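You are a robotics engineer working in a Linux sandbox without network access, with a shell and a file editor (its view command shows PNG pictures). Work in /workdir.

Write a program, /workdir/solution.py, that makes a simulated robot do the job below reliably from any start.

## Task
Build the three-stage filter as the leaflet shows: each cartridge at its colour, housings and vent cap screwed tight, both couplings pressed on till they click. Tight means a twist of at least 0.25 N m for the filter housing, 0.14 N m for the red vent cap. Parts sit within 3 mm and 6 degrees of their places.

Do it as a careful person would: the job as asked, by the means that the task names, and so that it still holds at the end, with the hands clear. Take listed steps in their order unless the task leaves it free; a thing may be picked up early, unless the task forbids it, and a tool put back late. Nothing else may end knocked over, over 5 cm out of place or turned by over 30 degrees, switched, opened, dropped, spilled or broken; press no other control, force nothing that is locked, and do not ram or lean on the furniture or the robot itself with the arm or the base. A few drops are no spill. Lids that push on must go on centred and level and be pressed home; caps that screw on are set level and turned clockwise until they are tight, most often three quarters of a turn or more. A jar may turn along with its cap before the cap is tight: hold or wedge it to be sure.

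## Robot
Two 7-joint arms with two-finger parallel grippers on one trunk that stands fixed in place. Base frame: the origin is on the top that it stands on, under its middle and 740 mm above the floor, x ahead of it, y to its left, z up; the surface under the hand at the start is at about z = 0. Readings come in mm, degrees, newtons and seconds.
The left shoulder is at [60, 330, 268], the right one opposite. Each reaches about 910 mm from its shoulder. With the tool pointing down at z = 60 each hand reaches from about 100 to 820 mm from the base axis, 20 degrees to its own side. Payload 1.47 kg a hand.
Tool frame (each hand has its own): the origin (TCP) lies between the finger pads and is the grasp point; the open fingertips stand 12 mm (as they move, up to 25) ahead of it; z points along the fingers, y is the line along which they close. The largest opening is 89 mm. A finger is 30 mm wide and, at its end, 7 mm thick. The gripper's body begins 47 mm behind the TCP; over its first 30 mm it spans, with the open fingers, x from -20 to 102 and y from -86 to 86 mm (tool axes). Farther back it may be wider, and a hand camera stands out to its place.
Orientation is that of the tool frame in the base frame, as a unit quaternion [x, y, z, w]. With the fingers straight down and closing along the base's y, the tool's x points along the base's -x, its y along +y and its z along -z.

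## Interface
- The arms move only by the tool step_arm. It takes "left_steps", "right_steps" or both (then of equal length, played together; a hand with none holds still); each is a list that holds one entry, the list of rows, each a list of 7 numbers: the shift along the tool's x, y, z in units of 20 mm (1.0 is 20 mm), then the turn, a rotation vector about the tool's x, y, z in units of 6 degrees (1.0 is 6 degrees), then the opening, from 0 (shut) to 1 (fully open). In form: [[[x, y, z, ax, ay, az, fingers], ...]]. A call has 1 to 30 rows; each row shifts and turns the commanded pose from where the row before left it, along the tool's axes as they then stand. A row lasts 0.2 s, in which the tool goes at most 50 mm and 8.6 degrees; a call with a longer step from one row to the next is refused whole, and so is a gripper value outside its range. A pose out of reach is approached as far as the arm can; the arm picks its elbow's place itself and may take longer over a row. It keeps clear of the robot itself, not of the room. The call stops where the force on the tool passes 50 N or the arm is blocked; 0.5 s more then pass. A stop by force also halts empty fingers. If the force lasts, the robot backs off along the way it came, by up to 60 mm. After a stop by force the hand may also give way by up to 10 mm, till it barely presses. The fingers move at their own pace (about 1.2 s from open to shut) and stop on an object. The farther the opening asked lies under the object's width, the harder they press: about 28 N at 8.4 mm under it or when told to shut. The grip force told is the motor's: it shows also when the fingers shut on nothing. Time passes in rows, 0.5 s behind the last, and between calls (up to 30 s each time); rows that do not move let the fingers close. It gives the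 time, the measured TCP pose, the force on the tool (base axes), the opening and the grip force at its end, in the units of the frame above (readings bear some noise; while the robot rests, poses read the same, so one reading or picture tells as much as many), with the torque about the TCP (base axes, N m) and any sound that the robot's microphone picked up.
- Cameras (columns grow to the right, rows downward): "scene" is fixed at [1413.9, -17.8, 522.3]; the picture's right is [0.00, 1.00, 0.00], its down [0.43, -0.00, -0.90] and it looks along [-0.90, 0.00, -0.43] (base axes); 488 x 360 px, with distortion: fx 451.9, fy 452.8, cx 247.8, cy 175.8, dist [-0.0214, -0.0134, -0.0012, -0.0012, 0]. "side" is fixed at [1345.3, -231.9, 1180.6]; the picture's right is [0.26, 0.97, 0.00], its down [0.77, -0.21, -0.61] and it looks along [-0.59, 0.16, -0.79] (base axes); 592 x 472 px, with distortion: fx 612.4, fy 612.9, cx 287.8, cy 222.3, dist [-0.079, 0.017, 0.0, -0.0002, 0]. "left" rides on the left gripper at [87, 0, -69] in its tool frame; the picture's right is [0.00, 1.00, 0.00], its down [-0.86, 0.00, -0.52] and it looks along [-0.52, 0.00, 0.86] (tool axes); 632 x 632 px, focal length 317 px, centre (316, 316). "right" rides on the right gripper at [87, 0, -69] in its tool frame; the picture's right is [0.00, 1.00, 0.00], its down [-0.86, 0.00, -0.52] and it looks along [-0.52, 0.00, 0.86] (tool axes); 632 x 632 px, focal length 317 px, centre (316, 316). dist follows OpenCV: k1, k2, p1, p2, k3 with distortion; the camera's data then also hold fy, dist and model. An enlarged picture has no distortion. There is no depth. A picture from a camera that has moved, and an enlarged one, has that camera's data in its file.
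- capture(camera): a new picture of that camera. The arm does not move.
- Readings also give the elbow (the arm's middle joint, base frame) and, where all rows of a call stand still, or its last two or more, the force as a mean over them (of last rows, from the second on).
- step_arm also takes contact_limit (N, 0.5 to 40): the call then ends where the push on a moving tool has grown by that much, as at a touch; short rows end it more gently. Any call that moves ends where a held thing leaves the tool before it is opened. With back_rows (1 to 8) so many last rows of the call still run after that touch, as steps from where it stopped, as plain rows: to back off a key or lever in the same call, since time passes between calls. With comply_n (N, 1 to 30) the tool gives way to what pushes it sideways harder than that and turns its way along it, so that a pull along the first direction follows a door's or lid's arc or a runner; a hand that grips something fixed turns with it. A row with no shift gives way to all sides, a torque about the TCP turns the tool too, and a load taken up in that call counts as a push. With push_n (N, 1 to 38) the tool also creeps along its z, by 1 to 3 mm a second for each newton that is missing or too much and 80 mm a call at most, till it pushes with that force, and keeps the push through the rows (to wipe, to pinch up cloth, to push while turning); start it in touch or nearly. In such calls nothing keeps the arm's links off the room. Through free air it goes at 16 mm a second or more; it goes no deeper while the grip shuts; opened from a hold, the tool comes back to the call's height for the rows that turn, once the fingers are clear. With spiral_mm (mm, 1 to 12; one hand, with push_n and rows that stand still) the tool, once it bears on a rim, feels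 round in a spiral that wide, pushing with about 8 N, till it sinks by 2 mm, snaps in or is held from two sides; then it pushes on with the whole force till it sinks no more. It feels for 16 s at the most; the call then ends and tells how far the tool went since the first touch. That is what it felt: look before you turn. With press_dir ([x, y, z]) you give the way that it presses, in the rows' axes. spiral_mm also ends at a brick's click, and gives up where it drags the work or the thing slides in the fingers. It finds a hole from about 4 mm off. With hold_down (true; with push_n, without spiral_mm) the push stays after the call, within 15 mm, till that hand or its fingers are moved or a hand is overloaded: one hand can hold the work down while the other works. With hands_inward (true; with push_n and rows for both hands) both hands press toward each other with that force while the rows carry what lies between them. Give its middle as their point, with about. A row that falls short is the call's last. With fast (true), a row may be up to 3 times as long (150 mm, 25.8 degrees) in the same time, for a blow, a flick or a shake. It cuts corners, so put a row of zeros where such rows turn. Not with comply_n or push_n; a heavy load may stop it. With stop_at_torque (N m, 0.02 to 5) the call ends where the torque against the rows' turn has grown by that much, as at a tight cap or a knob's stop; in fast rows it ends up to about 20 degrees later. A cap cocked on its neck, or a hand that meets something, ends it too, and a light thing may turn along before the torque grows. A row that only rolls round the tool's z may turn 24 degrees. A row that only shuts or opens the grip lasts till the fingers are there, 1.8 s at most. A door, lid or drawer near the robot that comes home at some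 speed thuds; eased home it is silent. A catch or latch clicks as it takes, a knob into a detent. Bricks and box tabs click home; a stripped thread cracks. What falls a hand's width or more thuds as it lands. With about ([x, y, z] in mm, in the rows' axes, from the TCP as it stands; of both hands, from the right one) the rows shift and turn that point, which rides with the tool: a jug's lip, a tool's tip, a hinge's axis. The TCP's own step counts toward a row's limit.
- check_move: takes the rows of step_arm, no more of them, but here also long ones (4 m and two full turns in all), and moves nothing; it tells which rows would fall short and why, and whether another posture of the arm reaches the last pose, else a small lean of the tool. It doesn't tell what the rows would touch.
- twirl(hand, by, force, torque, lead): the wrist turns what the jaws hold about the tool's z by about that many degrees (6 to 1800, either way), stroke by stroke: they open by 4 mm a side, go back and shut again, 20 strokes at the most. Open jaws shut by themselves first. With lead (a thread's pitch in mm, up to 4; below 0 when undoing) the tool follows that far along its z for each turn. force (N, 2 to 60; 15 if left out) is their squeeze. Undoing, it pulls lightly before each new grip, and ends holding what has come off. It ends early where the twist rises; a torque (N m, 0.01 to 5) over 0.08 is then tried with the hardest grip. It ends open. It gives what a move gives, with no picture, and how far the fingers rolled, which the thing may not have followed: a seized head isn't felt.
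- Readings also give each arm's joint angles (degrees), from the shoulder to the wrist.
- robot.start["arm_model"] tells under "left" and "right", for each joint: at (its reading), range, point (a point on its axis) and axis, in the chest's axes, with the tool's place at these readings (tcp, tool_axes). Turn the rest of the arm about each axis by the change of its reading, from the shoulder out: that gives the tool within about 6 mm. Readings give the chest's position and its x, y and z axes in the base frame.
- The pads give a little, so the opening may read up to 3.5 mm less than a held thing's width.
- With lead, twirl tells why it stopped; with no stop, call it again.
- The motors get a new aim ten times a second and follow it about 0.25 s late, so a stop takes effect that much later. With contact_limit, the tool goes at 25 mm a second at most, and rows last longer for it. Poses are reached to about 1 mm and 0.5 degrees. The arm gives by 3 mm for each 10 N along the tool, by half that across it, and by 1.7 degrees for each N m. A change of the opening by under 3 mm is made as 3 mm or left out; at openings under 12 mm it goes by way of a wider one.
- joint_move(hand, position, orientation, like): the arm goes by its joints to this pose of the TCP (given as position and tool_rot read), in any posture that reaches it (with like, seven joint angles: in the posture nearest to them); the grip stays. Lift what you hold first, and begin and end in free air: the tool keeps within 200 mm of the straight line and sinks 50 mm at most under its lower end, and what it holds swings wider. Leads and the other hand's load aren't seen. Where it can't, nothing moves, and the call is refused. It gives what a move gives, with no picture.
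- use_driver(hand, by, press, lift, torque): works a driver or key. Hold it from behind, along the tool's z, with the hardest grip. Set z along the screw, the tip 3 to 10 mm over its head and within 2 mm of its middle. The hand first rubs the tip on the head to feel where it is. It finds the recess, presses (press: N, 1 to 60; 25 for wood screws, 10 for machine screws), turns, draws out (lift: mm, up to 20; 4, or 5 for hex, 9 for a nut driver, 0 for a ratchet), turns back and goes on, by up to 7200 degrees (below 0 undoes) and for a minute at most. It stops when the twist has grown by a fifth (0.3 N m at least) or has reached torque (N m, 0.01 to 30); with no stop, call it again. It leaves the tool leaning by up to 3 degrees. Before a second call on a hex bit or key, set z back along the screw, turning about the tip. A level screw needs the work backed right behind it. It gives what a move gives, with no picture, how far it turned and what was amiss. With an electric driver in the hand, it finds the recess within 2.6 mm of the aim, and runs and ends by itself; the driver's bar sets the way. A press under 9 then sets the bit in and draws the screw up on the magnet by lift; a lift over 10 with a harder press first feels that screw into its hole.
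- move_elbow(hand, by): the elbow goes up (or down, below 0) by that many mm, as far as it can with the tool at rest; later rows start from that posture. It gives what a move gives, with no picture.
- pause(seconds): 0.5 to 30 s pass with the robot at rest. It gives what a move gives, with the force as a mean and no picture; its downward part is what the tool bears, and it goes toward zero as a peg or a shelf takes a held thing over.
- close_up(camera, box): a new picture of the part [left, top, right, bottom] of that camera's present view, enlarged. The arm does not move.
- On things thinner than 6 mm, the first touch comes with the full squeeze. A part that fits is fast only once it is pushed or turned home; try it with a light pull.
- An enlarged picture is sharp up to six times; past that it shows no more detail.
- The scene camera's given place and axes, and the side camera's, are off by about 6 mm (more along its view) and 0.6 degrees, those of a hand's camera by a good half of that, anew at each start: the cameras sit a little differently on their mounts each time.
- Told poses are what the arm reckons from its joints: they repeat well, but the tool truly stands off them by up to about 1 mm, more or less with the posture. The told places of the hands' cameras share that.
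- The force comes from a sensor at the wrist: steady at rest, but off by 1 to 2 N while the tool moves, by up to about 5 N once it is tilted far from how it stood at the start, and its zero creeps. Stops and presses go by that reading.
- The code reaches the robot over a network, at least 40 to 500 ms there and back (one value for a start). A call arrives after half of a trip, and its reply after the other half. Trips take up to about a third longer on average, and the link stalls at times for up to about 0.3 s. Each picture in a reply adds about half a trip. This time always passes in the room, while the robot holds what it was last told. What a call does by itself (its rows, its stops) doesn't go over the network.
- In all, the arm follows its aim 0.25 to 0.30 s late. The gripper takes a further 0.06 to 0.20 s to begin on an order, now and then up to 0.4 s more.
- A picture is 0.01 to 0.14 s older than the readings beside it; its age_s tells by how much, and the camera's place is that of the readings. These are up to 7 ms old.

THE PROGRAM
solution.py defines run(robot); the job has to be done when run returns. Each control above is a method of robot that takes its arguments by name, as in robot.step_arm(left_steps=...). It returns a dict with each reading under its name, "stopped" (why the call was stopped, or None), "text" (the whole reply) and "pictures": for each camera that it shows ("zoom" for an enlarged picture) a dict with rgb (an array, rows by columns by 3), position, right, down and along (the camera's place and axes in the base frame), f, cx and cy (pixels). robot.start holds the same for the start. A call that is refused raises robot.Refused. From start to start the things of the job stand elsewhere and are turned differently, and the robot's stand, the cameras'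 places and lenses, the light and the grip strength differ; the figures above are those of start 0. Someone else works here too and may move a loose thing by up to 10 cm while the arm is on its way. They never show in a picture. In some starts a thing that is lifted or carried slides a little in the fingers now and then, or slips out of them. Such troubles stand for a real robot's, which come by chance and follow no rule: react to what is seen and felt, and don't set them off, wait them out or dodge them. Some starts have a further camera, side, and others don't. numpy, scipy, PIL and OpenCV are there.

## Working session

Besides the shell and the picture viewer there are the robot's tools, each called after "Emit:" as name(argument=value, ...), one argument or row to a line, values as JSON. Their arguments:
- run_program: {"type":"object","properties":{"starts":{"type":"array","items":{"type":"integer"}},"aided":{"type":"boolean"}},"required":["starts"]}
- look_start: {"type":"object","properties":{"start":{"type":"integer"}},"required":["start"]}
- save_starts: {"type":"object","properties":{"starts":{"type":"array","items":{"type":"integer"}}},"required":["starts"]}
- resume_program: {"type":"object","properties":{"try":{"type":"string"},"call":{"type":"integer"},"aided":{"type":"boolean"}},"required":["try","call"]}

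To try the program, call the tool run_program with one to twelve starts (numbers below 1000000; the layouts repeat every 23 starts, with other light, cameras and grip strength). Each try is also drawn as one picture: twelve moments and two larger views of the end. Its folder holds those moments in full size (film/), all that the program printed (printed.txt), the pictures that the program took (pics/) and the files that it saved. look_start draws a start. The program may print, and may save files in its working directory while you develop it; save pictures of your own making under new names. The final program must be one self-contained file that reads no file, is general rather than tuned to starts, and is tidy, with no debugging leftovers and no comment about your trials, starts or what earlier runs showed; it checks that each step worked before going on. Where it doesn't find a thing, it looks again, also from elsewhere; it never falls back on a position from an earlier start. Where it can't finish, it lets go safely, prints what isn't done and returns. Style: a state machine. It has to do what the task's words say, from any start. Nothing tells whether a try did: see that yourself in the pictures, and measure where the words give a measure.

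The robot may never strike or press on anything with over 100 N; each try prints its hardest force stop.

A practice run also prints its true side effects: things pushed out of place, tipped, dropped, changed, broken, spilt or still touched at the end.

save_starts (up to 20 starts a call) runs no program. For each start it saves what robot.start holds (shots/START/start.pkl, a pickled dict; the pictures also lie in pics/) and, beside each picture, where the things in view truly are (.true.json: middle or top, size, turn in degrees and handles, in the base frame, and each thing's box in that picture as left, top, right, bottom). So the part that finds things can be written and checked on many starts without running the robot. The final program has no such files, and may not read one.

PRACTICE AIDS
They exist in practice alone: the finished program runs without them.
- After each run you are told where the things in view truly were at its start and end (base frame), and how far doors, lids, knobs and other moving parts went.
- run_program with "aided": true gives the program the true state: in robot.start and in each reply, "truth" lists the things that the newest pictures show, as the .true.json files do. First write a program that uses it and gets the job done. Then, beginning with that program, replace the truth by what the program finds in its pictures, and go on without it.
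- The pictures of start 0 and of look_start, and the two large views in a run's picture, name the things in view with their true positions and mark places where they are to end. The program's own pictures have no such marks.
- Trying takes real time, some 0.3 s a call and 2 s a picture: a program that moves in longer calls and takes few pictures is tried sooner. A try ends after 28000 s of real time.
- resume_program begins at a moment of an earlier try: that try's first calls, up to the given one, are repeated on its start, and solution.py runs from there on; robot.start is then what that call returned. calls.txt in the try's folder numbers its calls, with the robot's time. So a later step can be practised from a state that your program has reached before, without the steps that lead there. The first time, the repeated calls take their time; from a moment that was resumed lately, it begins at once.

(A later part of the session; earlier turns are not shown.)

```bash
cd /workdir && cat src/c_arm.py src/d_vision.py
```

```text
# ---------------------------------------------------------------- moving an arm

class Arm:
    """One arm with its hand: readings, straight moves and paths round obstacles."""

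    def __init__(self, robot, side, readings):
        self.robot, self.side, self.readings = robot, side, readings
        self.linkage = Linkage(side)
        self.aim = self.pose
        self.asked = FULL_OPENING
        self.load, self.has_clicked = np.zeros((0, 4)), False
        self.random = np.random.default_rng(0)
        first = View(readings["pictures"][side], np.zeros(6), [])
        self.lens, self.focal, self.picture_size = self.pose.inverse().then(first.told), first.focal, first.size
        self.mount = np.zeros(6)

    @property
    def pose(self):
        axes = Rotation.from_quat(self.readings[self.side + "_tool_rot"]).as_matrix()
        return Pose(np.array(self.readings[self.side + "_position"]), axes)

    @property
    def joints(self):
        return np.array(self.readings[self.side + "_joint angles"])

    @property
    def opening(self):
        return self.readings[self.side + "_opening"]

    @property
    def force(self):
        return np.array(self.readings[self.side + "_contact_force"])

    def call(self, control, **arguments):
        try:
            reply = getattr(self.robot, control)(**arguments)
        except self.robot.Refused as refusal:
            raise Setback(f"{control} was refused: {refusal}")
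        self.readings.update(reply)
        self.has_clicked |= "heard: snap" in reply["text"]
        return reply

    def play(self, rows, **options):
        """Plays rows; returns why they were stopped, or None."""
        for first in range(0, len(rows), 30):
            part = [[float(v) for v in row] + [self.asked / FULL_OPENING] for row in rows[first:first + 30]]
            reply = self.call("step_arm", **{self.side + "_steps": [part]}, **options)
            if reply["stopped"] or "out of reach" in reply["text"]:
                self.aim = self.pose
                return reply["stopped"] or "out of reach"
        return None

    def glide(self, goal, pace=20.0, **options):
        """Goes straight to a pose, pace mm to a row; returns why it was stopped, or None."""
        shift, swing = goal.at - self.aim.at, turn_vector(self.aim.axes.T @ goal.axes)
        count = int(max(length(shift) / pace, length(swing) / min(pace, 7.0))) + 1
        rows = [np.r_[shift @ self.aim.axes @ turn(swing, i / count) / 20, swing / 6] / count
                for i in range(count)]
        self.aim = goal
        return self.play(rows, **options)

    def go(self, goal, pace=20.0, **options):
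        stopped = self.glide(goal, pace, **options)
        if stopped:
            raise Setback(f"the {self.side} hand was stopped: {stopped}")

    def settle(self, goal):
        """Goes to a pose close by, making up for what the arm falls short."""
        self.go(goal, 10.0)
        for _ in range(3):
            if length(goal.at - self.pose.at) < 0.3:
                break
            self.aim = self.pose
            self.go(goal)

    def rise(self, height, pace=12.0):
        self.go(self.aim.shifted(UP * height), pace)

    def look(self, target=None, span=None):
        """A view from the hand's camera: all of it, or enlarged to a span round a target."""
        self.call("pause", seconds=0.5)
        if target is None:
            picture = self.call("capture", camera=self.side)["pictures"][self.side]
        else:
            local = self.pose.then(self.lens).local(target)
            half = np.clip(self.focal * span / 2 / max(local[2], 1), 55, self.picture_size.min() / 2)
            middle = self.picture_size / 2 + self.focal * local[:2] / max(local[2], 1)
            middle = np.clip(middle, half, self.picture_size - half)
            part = [int(v) for v in (*(middle - half), *(middle + half))]
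            picture = self.call("close_up", camera=self.side, box=part)["pictures"]["zoom"]
        return View(picture, self.mount, hand_solids(self.pose, self.opening) + MAST + PEDESTALS)

    def jaws(self, opening):
        self.asked = float(np.clip(opening, 0, FULL_OPENING))
        self.play([np.zeros(6)])

    def swing(self, joints):
        goal = self.linkage.tool(joints)
        reply = self.call("joint_move", hand=self.side, position=goal.at.tolist(), like=joints.tolist(),
                          orientation=Rotation.from_matrix(goal.axes).as_quat().tolist())
        self.aim = self.pose if reply["stopped"] else goal
        if reply["stopped"]:
            raise Setback(f"the {self.side} arm was stopped: {reply['stopped']}")

    def link_gaps(self, joints, balls, solids):
        """For each posture, the least gap from the links to the solids and to the hand's balls."""
        links, radii = self.linkage.link_balls(joints)
        tool = self.linkage.tool(joints)
        upper_arm = (links[:, :7] - tool.at[:, None]) @ tool.axes
        own = length(balls[:, None, :3] - upper_arm[:, None]) - balls[:, 3, None] - radii[:7]
        tall = [solid for solid in solids if solid.top > (links[..., 2] - radii).min() - ROOM]
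        return np.min([own.min((1, 2)), clearance(links, radii, tall, ROOM),
                       clearance(links[:, 8:], radii[8:], PEDESTALS, ROOM)], 0)

    def gaps(self, joints, balls, solids):
        """For each posture, the least gap that the arm and the hand's balls leave."""
        tool = self.linkage.tool(joints)
        points = tool.at[:, None] + balls[:, :3] @ np.swapaxes(tool.axes, 1, 2)
        return np.minimum(clearance(points, balls[:, 3], solids + PEDESTALS, ROOM), self.link_gaps(joints, balls, solids))

    def travel(self, goal, solids):
        """Goes by the joints to a posture, on a path that keeps away from the solids."""
        balls = np.vstack([hand_balls(self.opening), self.load])
        ends = np.array([self.joints, goal])
        end_gaps = self.gaps(ends, balls, solids)

        def is_free(a, b):
            way = np.linspace(a, b, int(length((b - a) * JOINT_WEIGHT) / 2) + 2)
            from_ends = length((way[:, None] - ends) * JOINT_WEIGHT)
            needed = np.minimum((end_gaps - 2 + 0.3 * from_ends).min(1), TRAVEL_GAP)
            return all((self.gaps(way[i::4], balls, solids) > needed[i::4]).all()
                       for i in range(min(4, len(way))))

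        path = self.find_path(ends[0], goal, is_free)
        for a, b in zip(path, path[1:]):
            count = int(np.abs((b - a) * JOINT_WEIGHT).max() / 40) + 1
            for joints in np.linspace(a, b, count + 1)[1:]:
                self.swing(joints)

    def find_path(self, start, goal, is_free):
        """Grows paths from both ends through random postures until two of them meet."""
        if is_free(start, goal):
            return [start, goal]
        trees, found = ([[start]], [[goal]]), []
        for attempt in range(600):
            if found and attempt > 60 or len(found) > 4:
                break
            ours, theirs = trees[attempt % 2], trees[1 - attempt % 2]
            spot = start + (goal - start) * self.random.random()
            raised = self.linkage.tool(spot).shifted(UP * self.random.uniform(0, 250))
            spot = self.linkage.follow(spot, raised)[0] + self.random.normal(0, 4 + attempt / 8, 7)
            spot = np.clip(spot, JOINT_LOW + 3, JOINT_HIGH - 3)
            branch = min(ours, key=lambda path: length((path[-1] - spot) * JOINT_WEIGHT))
            if not is_free(branch[-1], spot):
                continue
            ours.append(branch + [spot])
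            for other in (theirs[0], min(theirs, key=lambda path: length((path[-1] - spot) * JOINT_WEIGHT))):
                if is_free(spot, other[-1]):
                    path = ours[-1] + other[::-1]
                    found.append(path[::-1] if attempt % 2 else path)
                    break
        if not found:
            raise Setback(f"the {self.side} arm finds no free path")
        path = min(found, key=lambda path: length(np.diff(path, axis=0) * JOINT_WEIGHT).sum())
        for i in range(len(path) - 2, 0, -1):
            if is_free(path[i - 1], path[i + 1]):
                del path[i]
        return path

    def posture_for(self, poses, balls, solids, near=None):
        """The easiest posture at the first pose from which straight moves lead through the
        others, with its cost; None if there is none."""
        starts = self.linkage.postures(poses[0])
        hands = np.array([pose.place(balls[:, :3]) for pose in poses])
        if not len(starts) or clearance(hands, balls[:, 3], solids + PEDESTALS, ROOM).min() < LEAST_GAP:
            return None
        cost = self.linkage.strain(starts)
        if near is not None:
            cost = cost + length((starts - near) * JOINT_WEIGHT) / 150
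        order = np.argsort(cost)
        order = np.r_[order[:24:4], order[24::12]][:20]
        starts, cost = starts[order], cost[order]
        joints = starts
        for pose in poses:
            joints, good = self.linkage.follow(joints, pose)
            good &= self.link_gaps(joints, balls, solids) > LEAST_GAP
            if not good.any():
                return None
            starts, cost, joints = starts[good], cost[good], joints[good]
        return starts[0], cost[0]


# ---------------------------------------------------------------- seeing

LENS = np.array([87.0, 0.0, -69.0])


def hand_solids(tool, opening):
    """The parts of a hand that hide things from its camera."""
    y, tip = opening / 2, fingertip(opening)
    solids = [box(tool, [-30, -70, -150], [30, 70, -44])]
    for low, high in (([-17, y + 1, tip - 40], [17, y + 9, tip + 1]),
                      ([-10, y + 6, tip - 50], [10, y + 22, tip - 5]),
                      ([-17, y, -90], [17, 92, tip - 38])):
        solids.append(box(tool, low, high))
        solids.append(box(tool, [low[0], -high[1], low[2]], [high[0], -low[1], high[2]]))
    return solids


class View:
    """A picture from a hand's camera. The mount is that camera's error, shared by its views."""

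    def __init__(self, picture, mount, screens):
        axes = np.array([picture["right"], picture["down"], picture["along"]], float).T
        self.told = Pose(np.array(picture["position"], float), Rotation.from_matrix(axes).as_matrix())
        self.mount, self.focal = mount, picture["f"]
        self.centre = np.array([picture["cx"], picture["cy"]]) - 0.5
        self.size = np.array(picture["rgb"].shape[1::-1])
        self.screens, self.shadows = screens, {}
        self.hide_behind([])
        logs = np.log(cv2.GaussianBlur(picture["rgb"].astype(np.float32), (0, 0), 0.8) + 8)
        red, green, blue = np.moveaxis(logs, -1, 0)
        self.tones = np.stack([red - green, blue - green, (red + green + blue) / 3])
        plain = (np.hypot(*self.tones[:2]) < 0.2) & (green > 4.2)
        if plain.mean() > 0.03:
            self.tones -= np.median(self.tones[:, plain], axis=1)[:, None, None]
        self.maps = {}

    def camera(self, change=0.0):
        error = self.mount + change
        return self.told.then(Pose(error[:3], turn(error[3:])))

    def hide_behind(self, solids):
        """From now on, what lies behind these solids or the robot counts as not seen."""
        rows, columns = np.indices(self.size[::-1] // 4 + 1) * 4 + 1.5
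        rays = np.stack([columns - self.centre[0], rows - self.centre[1], 0 * rows + self.focal], -1)
        camera = self.camera()
        rays = rays / self.focal @ camera.axes.T
        self.shadows = {solid: self.shadows[solid] if solid in self.shadows
                        else solid.ray_lengths(camera.at, rays) for solid in self.screens + solids}
        self.depths = np.min([np.full(rays.shape[:2], np.inf), *self.shadows.values()], 0)

    def project(self, points, camera=None):
        """Pixels and depths of points."""
        local = (camera or self.camera()).local(points)
        depth = np.maximum(local[..., 2], 1.0)
        return local[..., :2] * (self.focal / depth)[..., None] + self.centre, depth

    def sees(self, pixels, depth):
        inside = ((pixels > 2) & (pixels < self.size - 3)).all(-1) & (depth > 1)
        return inside & (depth < self.read(self.depths, pixels / 4 - 0.4))

    @staticmethod
    def read(image, pixels):
        index = np.clip(pixels + 0.5, 0, np.array(image.shape[::-1]) - 1).astype(int)
        return image[index[..., 1], index[..., 0]]

    def map(self, colour):
        """How much each pixel has of a colour: about 0 on the table, 1 on that colour."""
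        if colour not in self.maps:
            self.maps[colour] = np.float32(COLOURS[colour](*self.tones))
        return self.maps[colour]


def share(values):
    return np.clip(values, 0, 1)


def spread_out(values):
    return cv2.dilate(np.float32(values), np.ones((7, 7)))


def closed_up(values):
    return cv2.morphologyEx(np.float32(values), cv2.MORPH_CLOSE, np.ones((7, 7)))


COLOURS = {
    "red": lambda r, b, tone: share((r + b) / 0.6),
    "blue": lambda r, b, tone: share((b - r) / 0.7),
    "green": lambda r, b, tone: share(np.minimum(-r, -b) / 0.22),
    "brass": lambda r, b, tone: share((-b - np.abs(r)) / 0.5),
    "orange": lambda r, b, tone: share(np.minimum(r, -b) / 0.4),
    "wood": lambda r, b, tone: share(np.minimum(r / 0.2, -b / 0.3)),
    "cream": lambda r, b, tone: np.clip((r - b) / 0.15, -0.7, 1.7) * share((tone + 0.8) / 0.3),
    "light": lambda r, b, tone: np.clip(tone, -0.5, 0.8) / 0.35,
    "paper": lambda r, b, tone: closed_up(np.clip(tone, -0.5, 0.8) / 0.35),
    "dark": lambda r, b, tone: np.clip(-tone, -0.2, 1.5) / 0.6,
    "inlet": lambda r, b, tone: spread_out(share((b - r) / 0.7)) * spread_out(share((-b - np.abs(r)) / 0.5)),
}


class Band:
    """A coloured stretch of a round body. At a closed end, the end face has that colour too."""

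    def __init__(self, colour, low, high, radius, closed=(True, True), offset=(0, 0), faces=None):
        self.colour, self.ends, self.radius = colour, (low, high), radius
        self.closed, self.offset, self.faces = closed, np.array([*offset, 0.0]), faces

    def outline(self, eye, count):
        """Points of the outline as seen from eyes, the way along it at each, and the way out."""
        eye = eye - self.offset
        middle = np.arctan2(eye[:, 1], eye[:, 0])[:, None]
        limb = np.arccos(np.minimum(self.radius / length(eye[:, :2]), 1))[:, None]
        steps = (np.arange(count) + 0.5) / count
        pieces = []
        for z, sign, closed in zip(self.ends, (-1, 1), self.closed):
            behind = (closed & (sign * (eye[:, 2] - z) > 0))[:, None]
            span = np.where(behind, 2 * np.pi - 2 * limb, 2 * limb)
            out = heading(np.degrees(middle + np.where(behind, limb, -limb) + span * steps))
            along = np.cross(UP, out) * (self.radius * span / count)[..., None]
            pieces.append((self.radius * out + z * UP, along, np.where(behind[..., None], out, sign * UP)))
        height = self.ends[1] - self.ends[0]
        steps = steps[::2] + 0.5 / count if height < self.radius else steps
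        for sign in (-1, 1):
            out = heading(np.degrees(middle + sign * limb + 0 * steps))
            points = self.radius * out + (self.ends[0] + height * steps)[:, None] * UP
            pieces.append((points, 0 * out + UP * height / len(steps) * (limb > 0)[..., None], out))
        points, along, out = (np.concatenate(piece, 1) for piece in zip(*pieces))
        if self.faces:
            along = along * (self.faces * (eye[:, 2] - self.ends[0]) > 0)[:, None, None]
        return points + self.offset, along, out


class Face:
    """A coloured flat polygon that shows from one side."""

    def __init__(self, colour, corners, side):
        self.colour, self.corners, self.side = colour, np.array(corners, float), np.array(side, float)

    def outline(self, eye, count):
        edges = np.roll(self.corners, -1, 0) - self.corners
        counts = np.ceil(1.5 * count * length(edges) / length(edges).max()).astype(int)
        middle = self.corners.mean(0)
        points = np.vstack([corner + edge * ((np.arange(n) + 0.5) / n)[:, None]
                            for corner, edge, n in zip(self.corners, edges, counts)])
        shown = ((eye - middle) @ self.side > 0)[:, None, None]
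        along = np.repeat(edges / counts[:, None], counts, 0) * shown
        return points + 0 * along, along, points - middle + 0 * along


def trace(figure, at, axes, view, count):
    """A figure's outline in a view, for several poses: its points in the thing's frame, their
    pixels, outward normals, pixels to a mm, the length each stands for, and which ones show."""
    camera = view.camera()
    eye = np.einsum("nji,nj->ni", axes, camera.at - at)
    local, along, out = figure.outline(eye, count)
    normal = np.cross(along, unit(local - eye[:, None]))
    extent = length(normal)
    normal = unit(normal) * np.sign((normal * out).sum(-1))[..., None]
    back = np.swapaxes(axes, 1, 2)
    points = at[:, None] + local @ back
    pixels, depth = view.project(points, camera)
    outward = view.project(points + normal @ back, camera)[0] - pixels
    return local, pixels, unit(outward), length(outward), extent, view.sees(pixels, depth) & (extent > 0)


def evidence(figures, at, axes, views, margin, count=4):
    """For several poses, how clearly the pictures show the figures' outlines: 0 to 1."""
    total, weight = np.zeros(len(at)), np.zeros(len(at))
    for view in views:
        found, shown, whole = 0.0, 0.0, 1e-6
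        for figure in figures:
            _, pixels, normals, scale, extent, seen = trace(figure, at, axes, view, count)
            step = normals * np.maximum(margin * scale, 1.5)[..., None]
            image = view.map(figure.colour)
            contrast = np.clip(view.read(image, pixels - step) - view.read(image, pixels + step), -0.3, 1)
            found += (contrast * extent * seen).sum(1)
            shown += (extent * seen).sum(1)
            whole += extent.sum(1)
        total += found / whole
        weight += shown / whole
    return total / (weight + 0.15 * np.sqrt(len(views)))


def find_edges(figure, pose, view, reach):
    """Outline points (thing's frame), with normal, nearest colour edge and pixel noise of each."""
    local, pixels, normals, scale, extent, seen = (
        v[0] for v in trace(figure, pose.at[None], pose.axes[None], view, 16))
    stride = np.maximum(reach * scale / 12, 0.45)
    offsets = np.arange(-16, 17)
    probes = np.float32(pixels[:, None] + (stride[:, None] * offsets)[..., None] * normals[:, None])
    profiles = cv2.remap(view.map(figure.colour), probes[..., 0], probes[..., 1], cv2.INTER_LINEAR,
                         borderMode=cv2.BORDER_REPLICATE)
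    drop = -5.0 * gaussian_filter1d(profiles, 2.0, axis=1, order=1)
    best = (np.minimum(drop, 1.5) * np.exp(-(offsets / 18) ** 2))[:, 3:-3].argmax(1) + 3
    before, peak, after = (drop[np.arange(len(best)), best + k] for k in (-1, 0, 1))
    place = offsets[best] + np.clip(0.5 * (before - after) / (before - 2 * peak + after - 1e-9), -0.5, 0.5)
    good = seen & (peak > 0.2) & (peak >= np.maximum(before, after))
    noise = 2 * stride * np.sqrt(np.maximum(1, 12 * stride / np.maximum(extent * scale, 1e-3)))
    edges = pixels + (place * stride)[:, None] * normals
    return local[good], normals[good], edges[good], noise[good], 2 * stride[good]


def adjust(figures, pose, views, freedom, reaches, mounts=()):
    """Shifts and turns a pose until the figures' outlines lie on the pictures' edges.

    Each row of freedom is a likely error of the pose: a shift and a turn, in base axes.
    The errors of the given camera mounts are corrected along with it."""
    freedom = np.array(freedom, float)
    count, mount_errors = len(freedom), np.array([3, 3, 3, 0.5, 0.5, 0.5])
    values = np.zeros(count + 6 * len(mounts))
    applied = np.zeros((len(mounts), 6))

    def moved(values):
        change = values[:count] @ freedom
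        return Pose(pose.at + change[:3], turn(change[3:]) @ pose.axes)

    def misfits(values):
        now, changes = moved(values), values[count:].reshape(-1, 6) * mount_errors
        errors = []
        for view, (local, normals, edges, noise, tolerance) in zip(views, samples):
            change = sum((c - a for c, a, m in zip(changes, applied, mounts) if m is view.mount), 0.0)
            miss = ((view.project(now.place(local), view.camera(change))[0] - edges) * normals).sum(1)
            errors.append(np.sign(miss) * np.sqrt(np.log1p((miss / tolerance) ** 2)) * tolerance / noise)
        return np.concatenate(errors + [values])

    for reach in reaches:
        samples = [[np.concatenate(v) for v in zip(*(find_edges(f, moved(values), view, reach) for f in figures))]
                   for view in views]
        values = least_squares(misfits, values, max_nfev=10).x
        for mount, done, wanted in zip(mounts, applied, values[count:].reshape(-1, 6) * mount_errors):
            mount += wanted - done
            done[:] = wanted
    return moved(values)


def freedom(shift=0.0, lift=0.0, lean=0.0, spin=0.0):
    """Likely errors of a pose, for adjust."""
    rows = np.diag([shift, shift, lift, lean, lean, spin])
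    return rows[rows.any(1)]
```

```bash
cd /workdir && cat src/e_things.py src/f_scene.py
```

```text
# ---------------------------------------------------------------- the things of the job

Hold = namedtuple("Hold", "tool width spare")
Hold.__doc__ = """A way to hold a round part: the tool's pose in the part's frame, coming from its
x side; the width between the fingers; and how much less deep they may reach."""


def across(radius, grips):
    """Holds across a round part. A grip gives the fingers' angle to its axis (0 is from the upper
    end), where along the axis they cross it, and how far their tips reach past that point."""
    holds = []
    for slant, along, depth in grips:
        z = -turn([0, 1, 0], slant)[:, 2]
        at = along * UP + (depth - fingertip(2 * radius)) * z
        for side in (1, -1) if slant else (1,):
            holds.append(Hold(Pose(at, frame(z, [0, side, 0])), 2 * radius, max(depth - 2, 0) if slant else 0))
    return holds


def end_to_end(height):
    at = np.array([fingertip(height) - 8, 0, 0])
    return [Hold(Pose(at, frame([-1, 0, 0], side * UP)), height, 3) for side in (1, -1)]


class Kind:
    """A sort of thing. Its figures are what shows in pictures; the key is a colour that marks a
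    spot round the anchor. A round part's z runs from its middle to the end that is mounted on top."""

    def __init__(self, name, figures, key, solids=(), anchor=(0, 0, 0), spot=20.0, grain=6.0,
                 radius=0.0, height=0.0, holds=()):
        self.name, self.figures, self.key, self.anchor = name, figures, key, np.array(anchor, float)
        self.spot, self.grain, self.radius, self.height = spot, grain, radius, height
        self.solids = solids or [post(radius, -height / 2, height / 2)]
        self.holds = holds

    def balls(self):
        """A round part as balls in its own frame."""
        rim = self.radius * heading(np.arange(0, 360, 30))
        levels = np.linspace(-self.height / 2, self.height / 2, int(self.height / 20) + 2)
        return np.array([[x, y, z, 0] for x, y, _ in rim for z in levels])


def post(radius, low, high, spot=(0, 0)):
    return cylinder([*spot, low], [*spot, high], radius)


def rectangle(x, y_low, z_low, y_high, z_high):
    return [[-x, y_low, z_low], [x, y_low, z_low], [x, y_high, z_high], [-x, y_high, z_high]]


OPEN = (False, False)
VENT = (157.0, 20.0)
NIPPLES = {"blue": (-200.0, -12.0), "green": (200.0, -12.0)}
BOSSES = {"white": (-90.0, 0.0), "black": (0.0, 0.0), "orange": (90.0, 0.0)}
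BOSS_TOP = 52.0
PEGS = [(-85.0, 0.0), (0.0, 0.0), (85.0, 0.0)]
PEG_TOP = 22.0

FITTINGS = [Band("red", 36, 46, 7.75, offset=VENT), Band("brass", 46, 55, 2.75, offset=VENT)] + [
    band for colour, spot in NIPPLES.items()
    for band in (Band(colour, 36, 38.5, 12.75, offset=spot), Band("brass", 38.5, 55, 5.75, offset=spot))]
MANIFOLD = Kind(
    "manifold", [Face("light", rectangle(223, -37, 35, 37, 35), UP)] + FITTINGS, "inlet",
    [box(WORLD, [-225, -39, 0], [225, 39, 36]), box(WORLD, [-248, -12, 0], [248, 12, 9]), post(7.75, 36, 55, VENT)]
    + [solid for spot in BOSSES.values() for solid in (post(22.3, 36, BOSS_TOP, spot), post(5.75, 52, 75, spot))]
    + [solid for spot in NIPPLES.values() for solid in (post(12.75, 36, 38.5, spot), post(5.75, 36, 56, spot))],
    anchor=(*NIPPLES["blue"], 42), spot=14, grain=8)
LEAFLET = Kind(
    "leaflet", [Face("paper", rectangle(210, -97, 3, 52, 261), [0, -0.87, 0.5]),
                Face("paper", rectangle(210, -97, 2, 96, 2), [0, 0.87, -0.1])], "paper",
    [box(Pose(np.array([0, -97.0, 0]), turn([-1, 0, 0], 29.7)), [-211, -2, 0], [211, 4, 303]),
     box(WORLD, [-211, -97, 0], [211, 97, 3]), box(WORLD, [-127, 20, 0], [127, 84, 200])], spot=40, grain=12)
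BOARD = Kind(
    "seal board", [Face("wood", rectangle(125, -35, 8, 35, 8), UP)], "wood",
    [box(WORLD, [-125, -35, 0], [125, 35, 8])] + [post(20, 8, PEG_TOP, spot) for spot in PEGS],
    anchor=(0, 0, 10), spot=50, grain=8)
RING = Kind("seal ring", [Band("red", -2.5, 2.5, 29)], "red", spot=55, grain=5, radius=29, height=5)
CAP = Kind(
    "vent cap", [Band("red", -10, 10, 12.5)], "red", grain=5, radius=12.5, height=20,
    holds=across(12.5, [(0, 10, 12), (15, 4, 5), (30, 1, 0), (50, -3, 0), (90, 0, 8), (130, 3, 0)]))
HOUSING = Kind(
    "housing", [Band("blue", -57, -43, 27.4, (True, False)), Band("blue", 41, 57, 28.5)], "blue",
    spot=60, grain=8, radius=28.5, height=114,
    holds=across(28.5, [(0, 57, 21), (45, 20, 14), (30, 32, 14), (60, 12, 14), (75, 5, 14), (90, 0, 14),
                        (105, -6, 14), (120, -12, 14), (135, -20, 14), (150, -32, 14)]))
CARTRIDGES = {
    name: Kind(f"{name} cartridge", [Band(colour, -38, 38, 17, OPEN), Band("light", 41, 42, 17.5, faces=1),
                                     Band("light", -42, -41, 17.5, faces=-1)], colour,
               spot=30, radius=17.5, height=84,
               holds=across(17.5, [(0, 42, 28), (15, 25, 12), (30, 18, 10), (45, 10, 10), (60, 8, 10),
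                                   (90, 0, 12), (125, -8, 10)]))
    for name, colour in (("orange", "orange"), ("black", "dark"), ("white", "cream"))
}
COUPLINGS = {
    name: Kind(f"{name} coupling", [Band(name, -23.5, -0.5, 12.5, (True, False)),
                                    Band("dark", 8, 23.5, 5.5, (False, True))], name,
               [post(12.5, -23.5, 0), post(10.5, 0, 8), post(6, 8, 23.5)],
               anchor=(0, 0, -12), grain=5, radius=12.5, height=47,
               holds=across(12.5, [(0, -1, 15.5), (20, -10, 4), (50, -17, 0), (35, -11, 0), (50, -8, 0),
                                   (70, -12, 4), (90, -12, 8), (110, -12, 4), (130, -7, 0)]) + end_to_end(47))
    for name in NIPPLES
}

Seat = namedtuple("Seat", "kind spot meets rests ends")
Seat.__doc__ = """A part's place on the manifold, with the heights of the part's middle
where it first meets its seat, where it rests on it, and where it is home."""

ASSEMBLY = [
    [Seat(CAP, VENT, 65, 59, 56)],
    [Seat(RING, spot, 78, 43, 36.5) for spot in BOSSES.values()],
    [Seat(CARTRIDGES[name], spot, 117, 93, 93) for name, spot in BOSSES.items()],
    [Seat(HOUSING, spot, 192, 105, 96) for spot in BOSSES.values()],
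    [Seat(COUPLINGS[name], spot, 79, 74, 62.5) for name, spot in NIPPLES.items()],
]


def search(kind, stances, views, area, most=4, tries=9000):
    """Likely poses of a thing within a box on the table, with their scores, best first.
    A stance is a height with axes."""
    found = []
    xs, ys = (np.arange(-half, half, kind.grain) for half in area.half[:2])
    cells = level(area.pose.place(grid(xs, ys, [0.0])))
    for height, group in itertools.groupby(stances, lambda stance: stance[0]):
        axes = np.array([stance[1] for stance in group])
        anchors = axes @ kind.anchor
        total, seen = 0.0, 0.3
        for view in views:
            pixels, depth = view.project(cells + UP * (height + anchors[0, 2]))
            shown = view.sees(pixels, depth)
            total, seen = total + view.read(view.map(kind.key), pixels) * shown, seen + shown
        plan = (total / seen).reshape(len(xs), len(ys))
        blob = kind.spot / kind.grain / 3
        peaks = cv2.GaussianBlur(plan, (0, 0), blob) - cv2.GaussianBlur(plan, (0, 0), 3 * blob)
        spots = cells[np.argsort(-peaks.ravel())[:min(1500, tries // len(axes))]]
        at = (spots[:, None] - level(anchors) + UP * height).reshape(-1, 3)
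        all_axes = np.tile(axes, (len(spots), 1, 1))
        scores = evidence(kind.figures, at, all_axes, views, 0.8 * kind.grain, 3)
        for _ in range(most):
            best = scores.argmax()
            found.append((scores[best], Pose(at[best], all_axes[best])))
            alike = np.abs(all_axes - all_axes[best]).max((1, 2)) < 0.7
            scores[alike & (length(at - at[best]) < kind.spot)] = -1
    found.sort(key=lambda entry: -entry[0])
    reaches = kind.grain * np.array([2, 1.2, 0.7])
    poses = [adjust(kind.figures, pose, views, freedom(shift=reaches[0], spin=15), reaches)
             for _, pose in found[:2 * most]]
    return sorted([(score(kind, pose, views), pose) for pose in poses], key=lambda entry: -entry[0])


def score(kind, pose, views):
    return evidence(kind.figures, pose.at[None], pose.axes[None], views, kind.grain / 2, 8)[0]


def turned_stances(yaws):
    return [(0.0, turn(UP, yaw)) for yaw in yaws]


def resting_stances(kind):
    """The ways in which a round part can rest on the table."""
    standing = [(kind.height / 2, np.eye(3))]
    if kind is RING:
        return standing
    return standing + [(kind.radius, frame(heading(yaw))) for yaw in range(0, 360, 20)]


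# ---------------------------------------------------------------- the model of the table top

WORK_AREA = box(WORLD, [-200, -680, 0], [1000, 680, 0])
LEAST_SCORE = 0.25


class Thing:
    """One thing on the table. Its pose is None while it isn't known."""

    def __init__(self, kind, margin=1.0):
        self.kind, self.margin = kind, margin
        self.seat, self.is_inspected, self.is_home = None, False, False
        self.put(None)

    def put(self, pose):
        self.pose = pose
        self.shape = [solid.moved(pose) for solid in self.kind.solids] if pose else []
        self.solids = [solid.moved(WORLD, self.margin) for solid in self.shape]


class Scene:
    def __init__(self):
        self.manifold, self.leaflet, self.board = Thing(MANIFOLD, 0.0), Thing(LEAFLET, 6.0), Thing(BOARD)
        kinds = [RING] * 3 + [HOUSING] * 3 + [*CARTRIDGES.values(), CAP, *COUPLINGS.values()]
        self.parts = [Thing(kind) for kind in kinds]
        self.things = [self.manifold, self.leaflet, self.board] + self.parts

    def seat_pose(self, seat, height):
        return Pose(self.manifold.pose.place([*seat.spot, height]), np.eye(3))

    def missing(self):
        return [thing for thing in self.things if not thing.pose]

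    def solids(self, *without):
        """The obstacles; among them is a fence against the room, which the cameras don't survey."""
        spots = np.array([thing.pose.at for thing in self.parts if thing.pose] + [np.zeros(3)])
        low, high = np.minimum(spots.min(0) + 150, [60, -330, 0]), np.maximum(spots.max(0) - 150, [0, 330, 0])
        fence = Outside(box(WORLD, [low[0], low[1], -500], [900, high[1], 800]), 345)
        return [TABLE, fence] + MAST + [s for t in self.things if t not in without for s in t.solids]

    def screen(self, views, *without):
        solids = [solid for thing in self.things if thing not in without for solid in thing.shape]
        for view in views:
            view.hide_behind(solids)

    def find(self, thing, views, area=WORK_AREA):
        """Searches the views for a thing, and puts it where it shows best."""
        kind, tries = thing.kind, 9000
        self.screen(views, thing)
        if kind is MANIFOLD:
            stances = turned_stances(np.arange(0, 360, 2.5))
        elif kind is LEAFLET:
            stances = turned_stances(bearing(self.manifold.pose.axes[:, 0]) + np.arange(-40, 41, 5))
            area, tries = box(self.manifold.pose, [-250, 110, 0], [250, 400, 0]), 30000
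        else:
            stances = turned_stances(np.arange(0, 180, 5)) if kind is BOARD else resting_stances(kind)
        others = MAST + PEDESTALS + [s for t in self.things if t is not thing for s in t.shape]
        thing.put(None)
        for value, pose in search(kind, stances, views, area, tries=tries):
            core = np.array([[pose.place(solid.pose.at) for solid in kind.solids]])
            if value > LEAST_SCORE and clearance(core, np.zeros(core.shape[1]), others)[0] > 0.6 * kind.radius:
                thing.put(pose)
                return

    def find_ring(self, ring, views):
        """Looks for a ring on the board's free pegs, then on the table."""
        self.screen(views, ring)
        taken = [part.pose.at for part in self.parts if part.kind is RING and part.pose]
        for peg in PEGS if self.board.pose else []:
            pose = Pose(self.board.pose.place([*peg, PEG_TOP - 1.5]), np.eye(3))
            if all(length(pose.at - at) > 40 for at in taken):
                pose = adjust(RING.figures, pose, views, freedom(shift=4), [6, 3])
                if score(RING, pose, views) > LEAST_SCORE:
                    ring.put(pose)
                    return
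        self.find(ring, views)

    def measure(self, thing, views, errors, reaches=(5, 2.5, 1.2)):
        """Corrects a thing's pose by the views; tells whether they show it there."""
        self.screen(views, thing)
        pose = adjust(thing.kind.figures, thing.pose, views, errors, reaches)
        is_there = score(thing.kind, pose, views) > LEAST_SCORE
        if is_there:
            thing.put(pose)
        return is_there

    def find_missing(self, views):
        for thing in self.missing():
            if thing.kind is RING:
                self.find_ring(thing, views)
            elif thing is self.manifold or self.manifold.pose:
                self.find(thing, views)
```

```bash
cd /workdir && cat src/g_plan.py
```

```text
# ---------------------------------------------------------------- planning

HOVER = 70.0
SIGHT = np.array([-np.sin(np.radians(15)), 0.0, np.cos(np.radians(15))])
YAWS = np.arange(0, 360, 15)
RING_LEAN = 18.0
RING_WALL = 21.8

Reach = namedtuple("Reach", "cost arm posture poses opening")
Reach.__doc__ = """A posture that an arm travels to, and the poses that it then goes through straight."""

Transfer = namedtuple("Transfer", "cost hold pick stop")
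Transfer.__doc__ = """How a part is taken, and the spot where it is put down on its way, if any."""


def cheapest(plans):
    return min(filter(None, plans), key=lambda plan: plan.cost, default=None)


def descent(pose, height):
    """Poses from that height straight down to a pose."""
    return [pose.shifted(UP * z) for z in np.linspace(height, 0, int(height / 45) + 2)]


def from_above(spot, tips, opening, yaw):
    """The upright tool over a spot, with its fingertips at a height and closing along a bearing."""
    return Pose(level(spot) + UP * (tips + fingertip(opening)), frame(-UP, heading(yaw)))


def viewing(eye, target, yaw):
    """The tool's pose with its camera at the eye and the target well clear of the fingers."""
    axes = frame(target - eye, heading(yaw)) @ frame(SIGHT, [0, 1, 0]).T
    return Pose(eye - axes @ LENS, axes)


def is_lying(pose):
    return abs(pose.axes[2, 2]) < 0.7


def spins(pose):
    """A round part's pose, spun about its axis to each side that a hand may come from, with costs."""
    axis = pose.axes[:, 2]
    if not is_lying(pose):
        return [(0.0, Pose(pose.at, frame(axis, heading(yaw)))) for yaw in YAWS]
    axes = frame(axis, np.cross(axis, UP))
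    return [(abs(roll) / 25, Pose(pose.at, axes @ turn(UP, roll))) for roll in (0, -12, 12, -22, 22, -32, 32)]


def tipping(centre, toward, side):
    """Poses that pinch a ring from outside, roll it, and leave it leaning on its peg."""
    pinch = from_above(centre, PEG_TOP - 6.5, 58, bearing(side * toward))
    pivot = level(centre) + 25 * toward + (PEG_TOP - 4) * UP
    rolled = pinch.turned(turn(np.cross(UP, toward), 13), pivot).shifted(-0.4 * UP)
    return [pinch, rolled, rolled.shifted(10 * toward - 4 * UP)]


class Planner:
    def __init__(self, scene, arms):
        self.scene, self.arms = scene, arms

    def other(self, arm):
        return self.arms[1 - self.arms.index(arm)]

    @staticmethod
    def best_reach(arm, options, balls, solids, opening, near=None):
        """The cheapest of the options, each a cost with poses, that an arm can go through."""
        hands = np.array([poses[-1].place(balls[:, :3]) for _, poses in options])
        room = clearance(hands, balls[:, 3], [s for s in solids if s is not TABLE] + PEDESTALS, 18.0)
        costs = np.array([cost for cost, _ in options]) + (18 - room) / 8
        usable = np.minimum(room, (hands[..., 2] - balls[:, 3]).min(1)) > LEAST_GAP
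        best = None
        for i in np.argsort(costs):
            if best and best.cost < costs[i] + 0.6:
                break
            found = usable[i] and arm.posture_for(options[i][1], balls, solids, near)
            if found and (not best or costs[i] + found[1] < best.cost):
                best = Reach(costs[i] + found[1], arm, found[0], options[i][1], opening)
        return best

    def either_arm(self, options, balls, solids, opening, arms=None):
        return cheapest(self.best_reach(arm, options, balls, solids, opening, arm.joints)
                        for arm in arms or self.arms)

    def viewpoint(self, target, distance, thing=None, shun=(), arms=None):
        """A reach from which a hand's camera sees a point, if it can be from another side than shun."""
        screens = MAST + PEDESTALS + [s for t in self.scene.things if t is not thing for s in t.shape]
        options = []
        for slope, yaw in itertools.product((25, 8, 40), range(0, 360, 45)):
            eye = target + distance * turn(heading(yaw), slope) @ UP
            rays = target + grid([-15, 15], [-15, 15], [5]) - eye
            cost = 4 * (ray_lengths(eye, rays, screens) < 1).mean() + abs(slope - 25) / 30
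            cost += sum(max(50 - angle(eye - target, spot - target), 0) / 12 for spot in shun)
            options += [(cost + abs(roll) / 200, [viewing(eye, target, yaw + roll)]) for roll in (0, -70, 70, 180)]
        balls = hand_balls(FULL_OPENING) + [0, 0, 0, 20]
        return self.either_arm(options, balls, self.scene.solids(), FULL_OPENING, arms)

    def pick(self, arm, part, pose, hold):
        """A reach that takes a part at a pose. Where the table is in the way, the fingers reach less deep."""
        solids = self.scene.solids(part)
        for extra, play in ((0, 16), (1, 8)):
            balls, options = np.vstack([hand_balls(hold.width), hand_balls(hold.width + play)]), []
            for cost, spun in spins(pose):
                tool = spun.then(hold.tool)
                lowest = (tool.place(balls[:, :3])[:, 2] - balls[:, 3]).min()
                back = np.clip((2 - lowest) / max(-tool.axes[2, 2], 0.1), 0, hold.spare)
                options.append((cost + extra + back / 12, descent(tool.backed(back), HOVER)))
            reach = self.best_reach(arm, options, balls, solids, hold.width + play)
            if reach:
                return reach
        return None

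    def place(self, arm, part, goals, hold, height):
        """A reach that lowers a part from a height to one of the goals, each a cost with a pose."""
        options = [(cost, descent(goal.then(hold.tool), height)) for cost, goal in goals]
        balls = np.vstack([hand_balls(hold.width), hand_balls(hold.width + 10)])
        return self.best_reach(arm, options, balls, self.scene.solids(part), hold.width + 10)

    def mounting(self, arm, part, seat, hold):
        goals = spins(self.scene.seat_pose(seat, seat.rests))
        return self.place(arm, part, goals, hold, seat.meets - seat.rests + 40)

    def holds(self, kind):
        """Each arm with each way to hold a part, and its cost."""
        return [(rank / 6, arm, hold) for rank, hold in enumerate(kind.holds) for arm in self.arms]

    def direct(self, part, pose, seat, mountings):
        """The cheapest way to take a part at a pose and mount it in one go."""
        best = None
        for i, (cost, arm, hold) in enumerate(self.holds(part.kind)):
            if best and best.cost < cost + 2:
                break
            if i not in mountings:
                mountings[i] = self.mounting(arm, part, seat, hold)
            pick = mountings[i] and self.pick(arm, part, pose, hold)
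            best = cheapest([best, pick and Transfer(cost + pick.cost + mountings[i].cost, hold, pick, None)])
        return best

    def free_spots(self, part):
        """Free places among the things on the table, the handiest first."""
        known = [thing.pose.at[:2] for thing in self.scene.things if thing.pose]
        hull = cv2.convexHull(np.float32(known + [arm.linkage.shoulder[:2] for arm in self.arms]))
        cells = grid(np.arange(0, 800, 20), np.arange(-600, 600, 20), [30.0])
        cells = cells[[cv2.pointPolygonTest(hull, tuple(cell[:2]), True) > -10 for cell in cells]]
        solids = [solid for solid in self.scene.solids(part) if solid is not TABLE] + PEDESTALS
        room = clearance(cells[:, None], np.zeros(1), solids, 130.0)
        spans = np.array([length(level(cells - arm.linkage.shoulder)) for arm in self.arms])
        costs = np.where(room > part.kind.height / 2 + 20, np.abs(spans - 450).max(0) / 5 - room, np.inf)
        spots = []
        while len(spots) < 5 and costs.min() < np.inf:
            spots.append(level(cells[costs.argmin()]))
            costs[length(cells - cells[costs.argmin()]) < 90] = np.inf
        return spots

    def stops(self, arm, part, spot, hold):
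        """Poses in which an arm can put a part down at a spot: standing, or lying this way or that."""
        kind = part.kind
        choices = [spins(Pose(spot + UP * kind.height / 2, np.eye(3)))]
        choices += [spins(Pose(spot + UP * kind.radius, frame(heading(yaw))))[:3] for yaw in range(0, 360, 45)]
        reaches = [self.place(arm, part, goals, hold, HOVER) for goals in choices]
        reaches = sorted(filter(None, reaches), key=lambda reach: reach.cost)
        return [reach.poses[-1].then(hold.tool.inverse()) for reach in reaches]

    def staged(self, part, seat, mountings):
        """A way to take a part to a free spot, from where it can be mounted."""
        picks = [(cost, hold, self.pick(arm, part, part.pose, hold)) for cost, arm, hold in self.holds(part.kind)]
        picks = sorted([entry for entry in picks if entry[2]], key=lambda entry: entry[0] / 3 + entry[2].cost)
        for spot, (_, hold, pick) in itertools.product(self.free_spots(part), picks[:4]):
            for pose in self.stops(pick.arm, part, spot, hold)[:4]:
                if self.direct(part, pose, seat, mountings):
                    return Transfer(pick.cost, hold, pick, pose)
        return None

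    def next_transfer(self, pairs):
        """The first of the pairs of part and seat that can be done, with its transfer."""
        mountings = {seat: {} for _, seat in pairs}
        for part, seat in pairs:
            transfer = self.direct(part, part.pose, seat, mountings[seat])
            if transfer:
                return part, seat, transfer
        for part, seat in pairs:
            transfer = self.staged(part, seat, mountings[seat])
            if transfer:
                return part, seat, transfer
        return None

    def tip(self, ring):
        """A reach that tips a ring up on its peg, best along the board."""
        along = bearing(self.scene.board.pose.axes[:, 0])
        options = []
        for yaw, side in itertools.product(range(0, 360, 30), (1, -1)):
            pinch, *rest = tipping(ring.pose.at, heading(along + yaw), side)
            options.append((2.0 if yaw % 180 else 0.0, descent(pinch, HOVER) + rest))
        balls = np.vstack([hand_balls(55), hand_balls(64)])
        return self.either_arm(options, balls, self.scene.solids(ring, self.scene.board), 66)

    def pick_ring(self, ring, floor):
        """A reach that takes a ring by its wall, where that stands highest over a floor."""
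        lean = level(ring.pose.axes[:, 2])
        yaws = [bearing(lean)] if length(lean) > 0.1 else YAWS
        options = [(0.0, descent(from_above(ring.pose.at - RING_WALL * heading(yaw), floor, 12, yaw + flip), HOVER))
                   for yaw in yaws for flip in (0, 180)]
        balls = np.vstack([hand_balls(12), hand_balls(24)])
        return self.either_arm(options, balls, self.scene.solids(ring, self.scene.board), 24)

    def mounting_ring(self, arm, ring, seat, hold):
        goals = spins(self.scene.seat_pose(seat, BOSS_TOP + 3))
        options = [(cost, descent(goal.then(hold.tool), HOVER)) for cost, goal in goals]
        balls = hand_balls(16)
        above = balls[:, 2] < -10
        return self.best_reach(arm, options, balls[above], self.scene.solids(ring), 16)

    def over_seat(self, part, tips, width, opening, sweep=(), yaws=YAWS):
        """A reach with the upright tool over a mounted part, from which the hand can roll through a sweep."""
        spot = self.scene.seat_pose(part.seat, 0).at
        balls = np.vstack([hand_balls(width), hand_balls(opening)])
        for lean, hover in ((0, HOVER), (0, 45), (1.5, 45), (3, 45)):
            reaches = []
            for arm in self.arms:
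                tilt = turn(unit(np.cross(spot - arm.linkage.shoulder, UP)), lean)
                options = []
                for yaw in yaws:
                    poses = [from_above(spot, tips, width, yaw - roll).turned(tilt, spot + UP * tips)
                             for roll in (0, *sweep)]
                    options.append((0.0, descent(poses[0], hover) + poses[1:]))
                reaches.append(self.best_reach(arm, options, balls, self.scene.solids(part), opening, arm.joints))
            if any(reaches):
                return cheapest(reaches)
        return None

    def parking(self, arm, busy):
        """A folded posture for an arm that clears the other one's postures; None if it may stay."""
        linkage, balls = self.other(arm).linkage, hand_balls(FULL_OPENING)
        tool, (links, radii) = linkage.tool(busy), linkage.link_balls(busy)
        points = np.concatenate([tool.at[:, None] + balls[:, :3] @ np.swapaxes(tool.axes, 1, 2), links], 1)
        folded = np.array([[swing, -25, 0, 65, 0, 90, 0] for swing in range(-160, 161, 20)], float)
        postures = np.vstack([arm.joints, folded[arm.gaps(folded, balls, self.scene.solids()) > TRAVEL_GAP]])
        room = np.array([clearance(points, np.r_[balls[:, 3], radii], arm.linkage.solids(joints), 90.0).min()
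                         for joints in postures])
        best = (room - length(postures - arm.joints) / 15).argmax()
        return postures[best] if best else None
```

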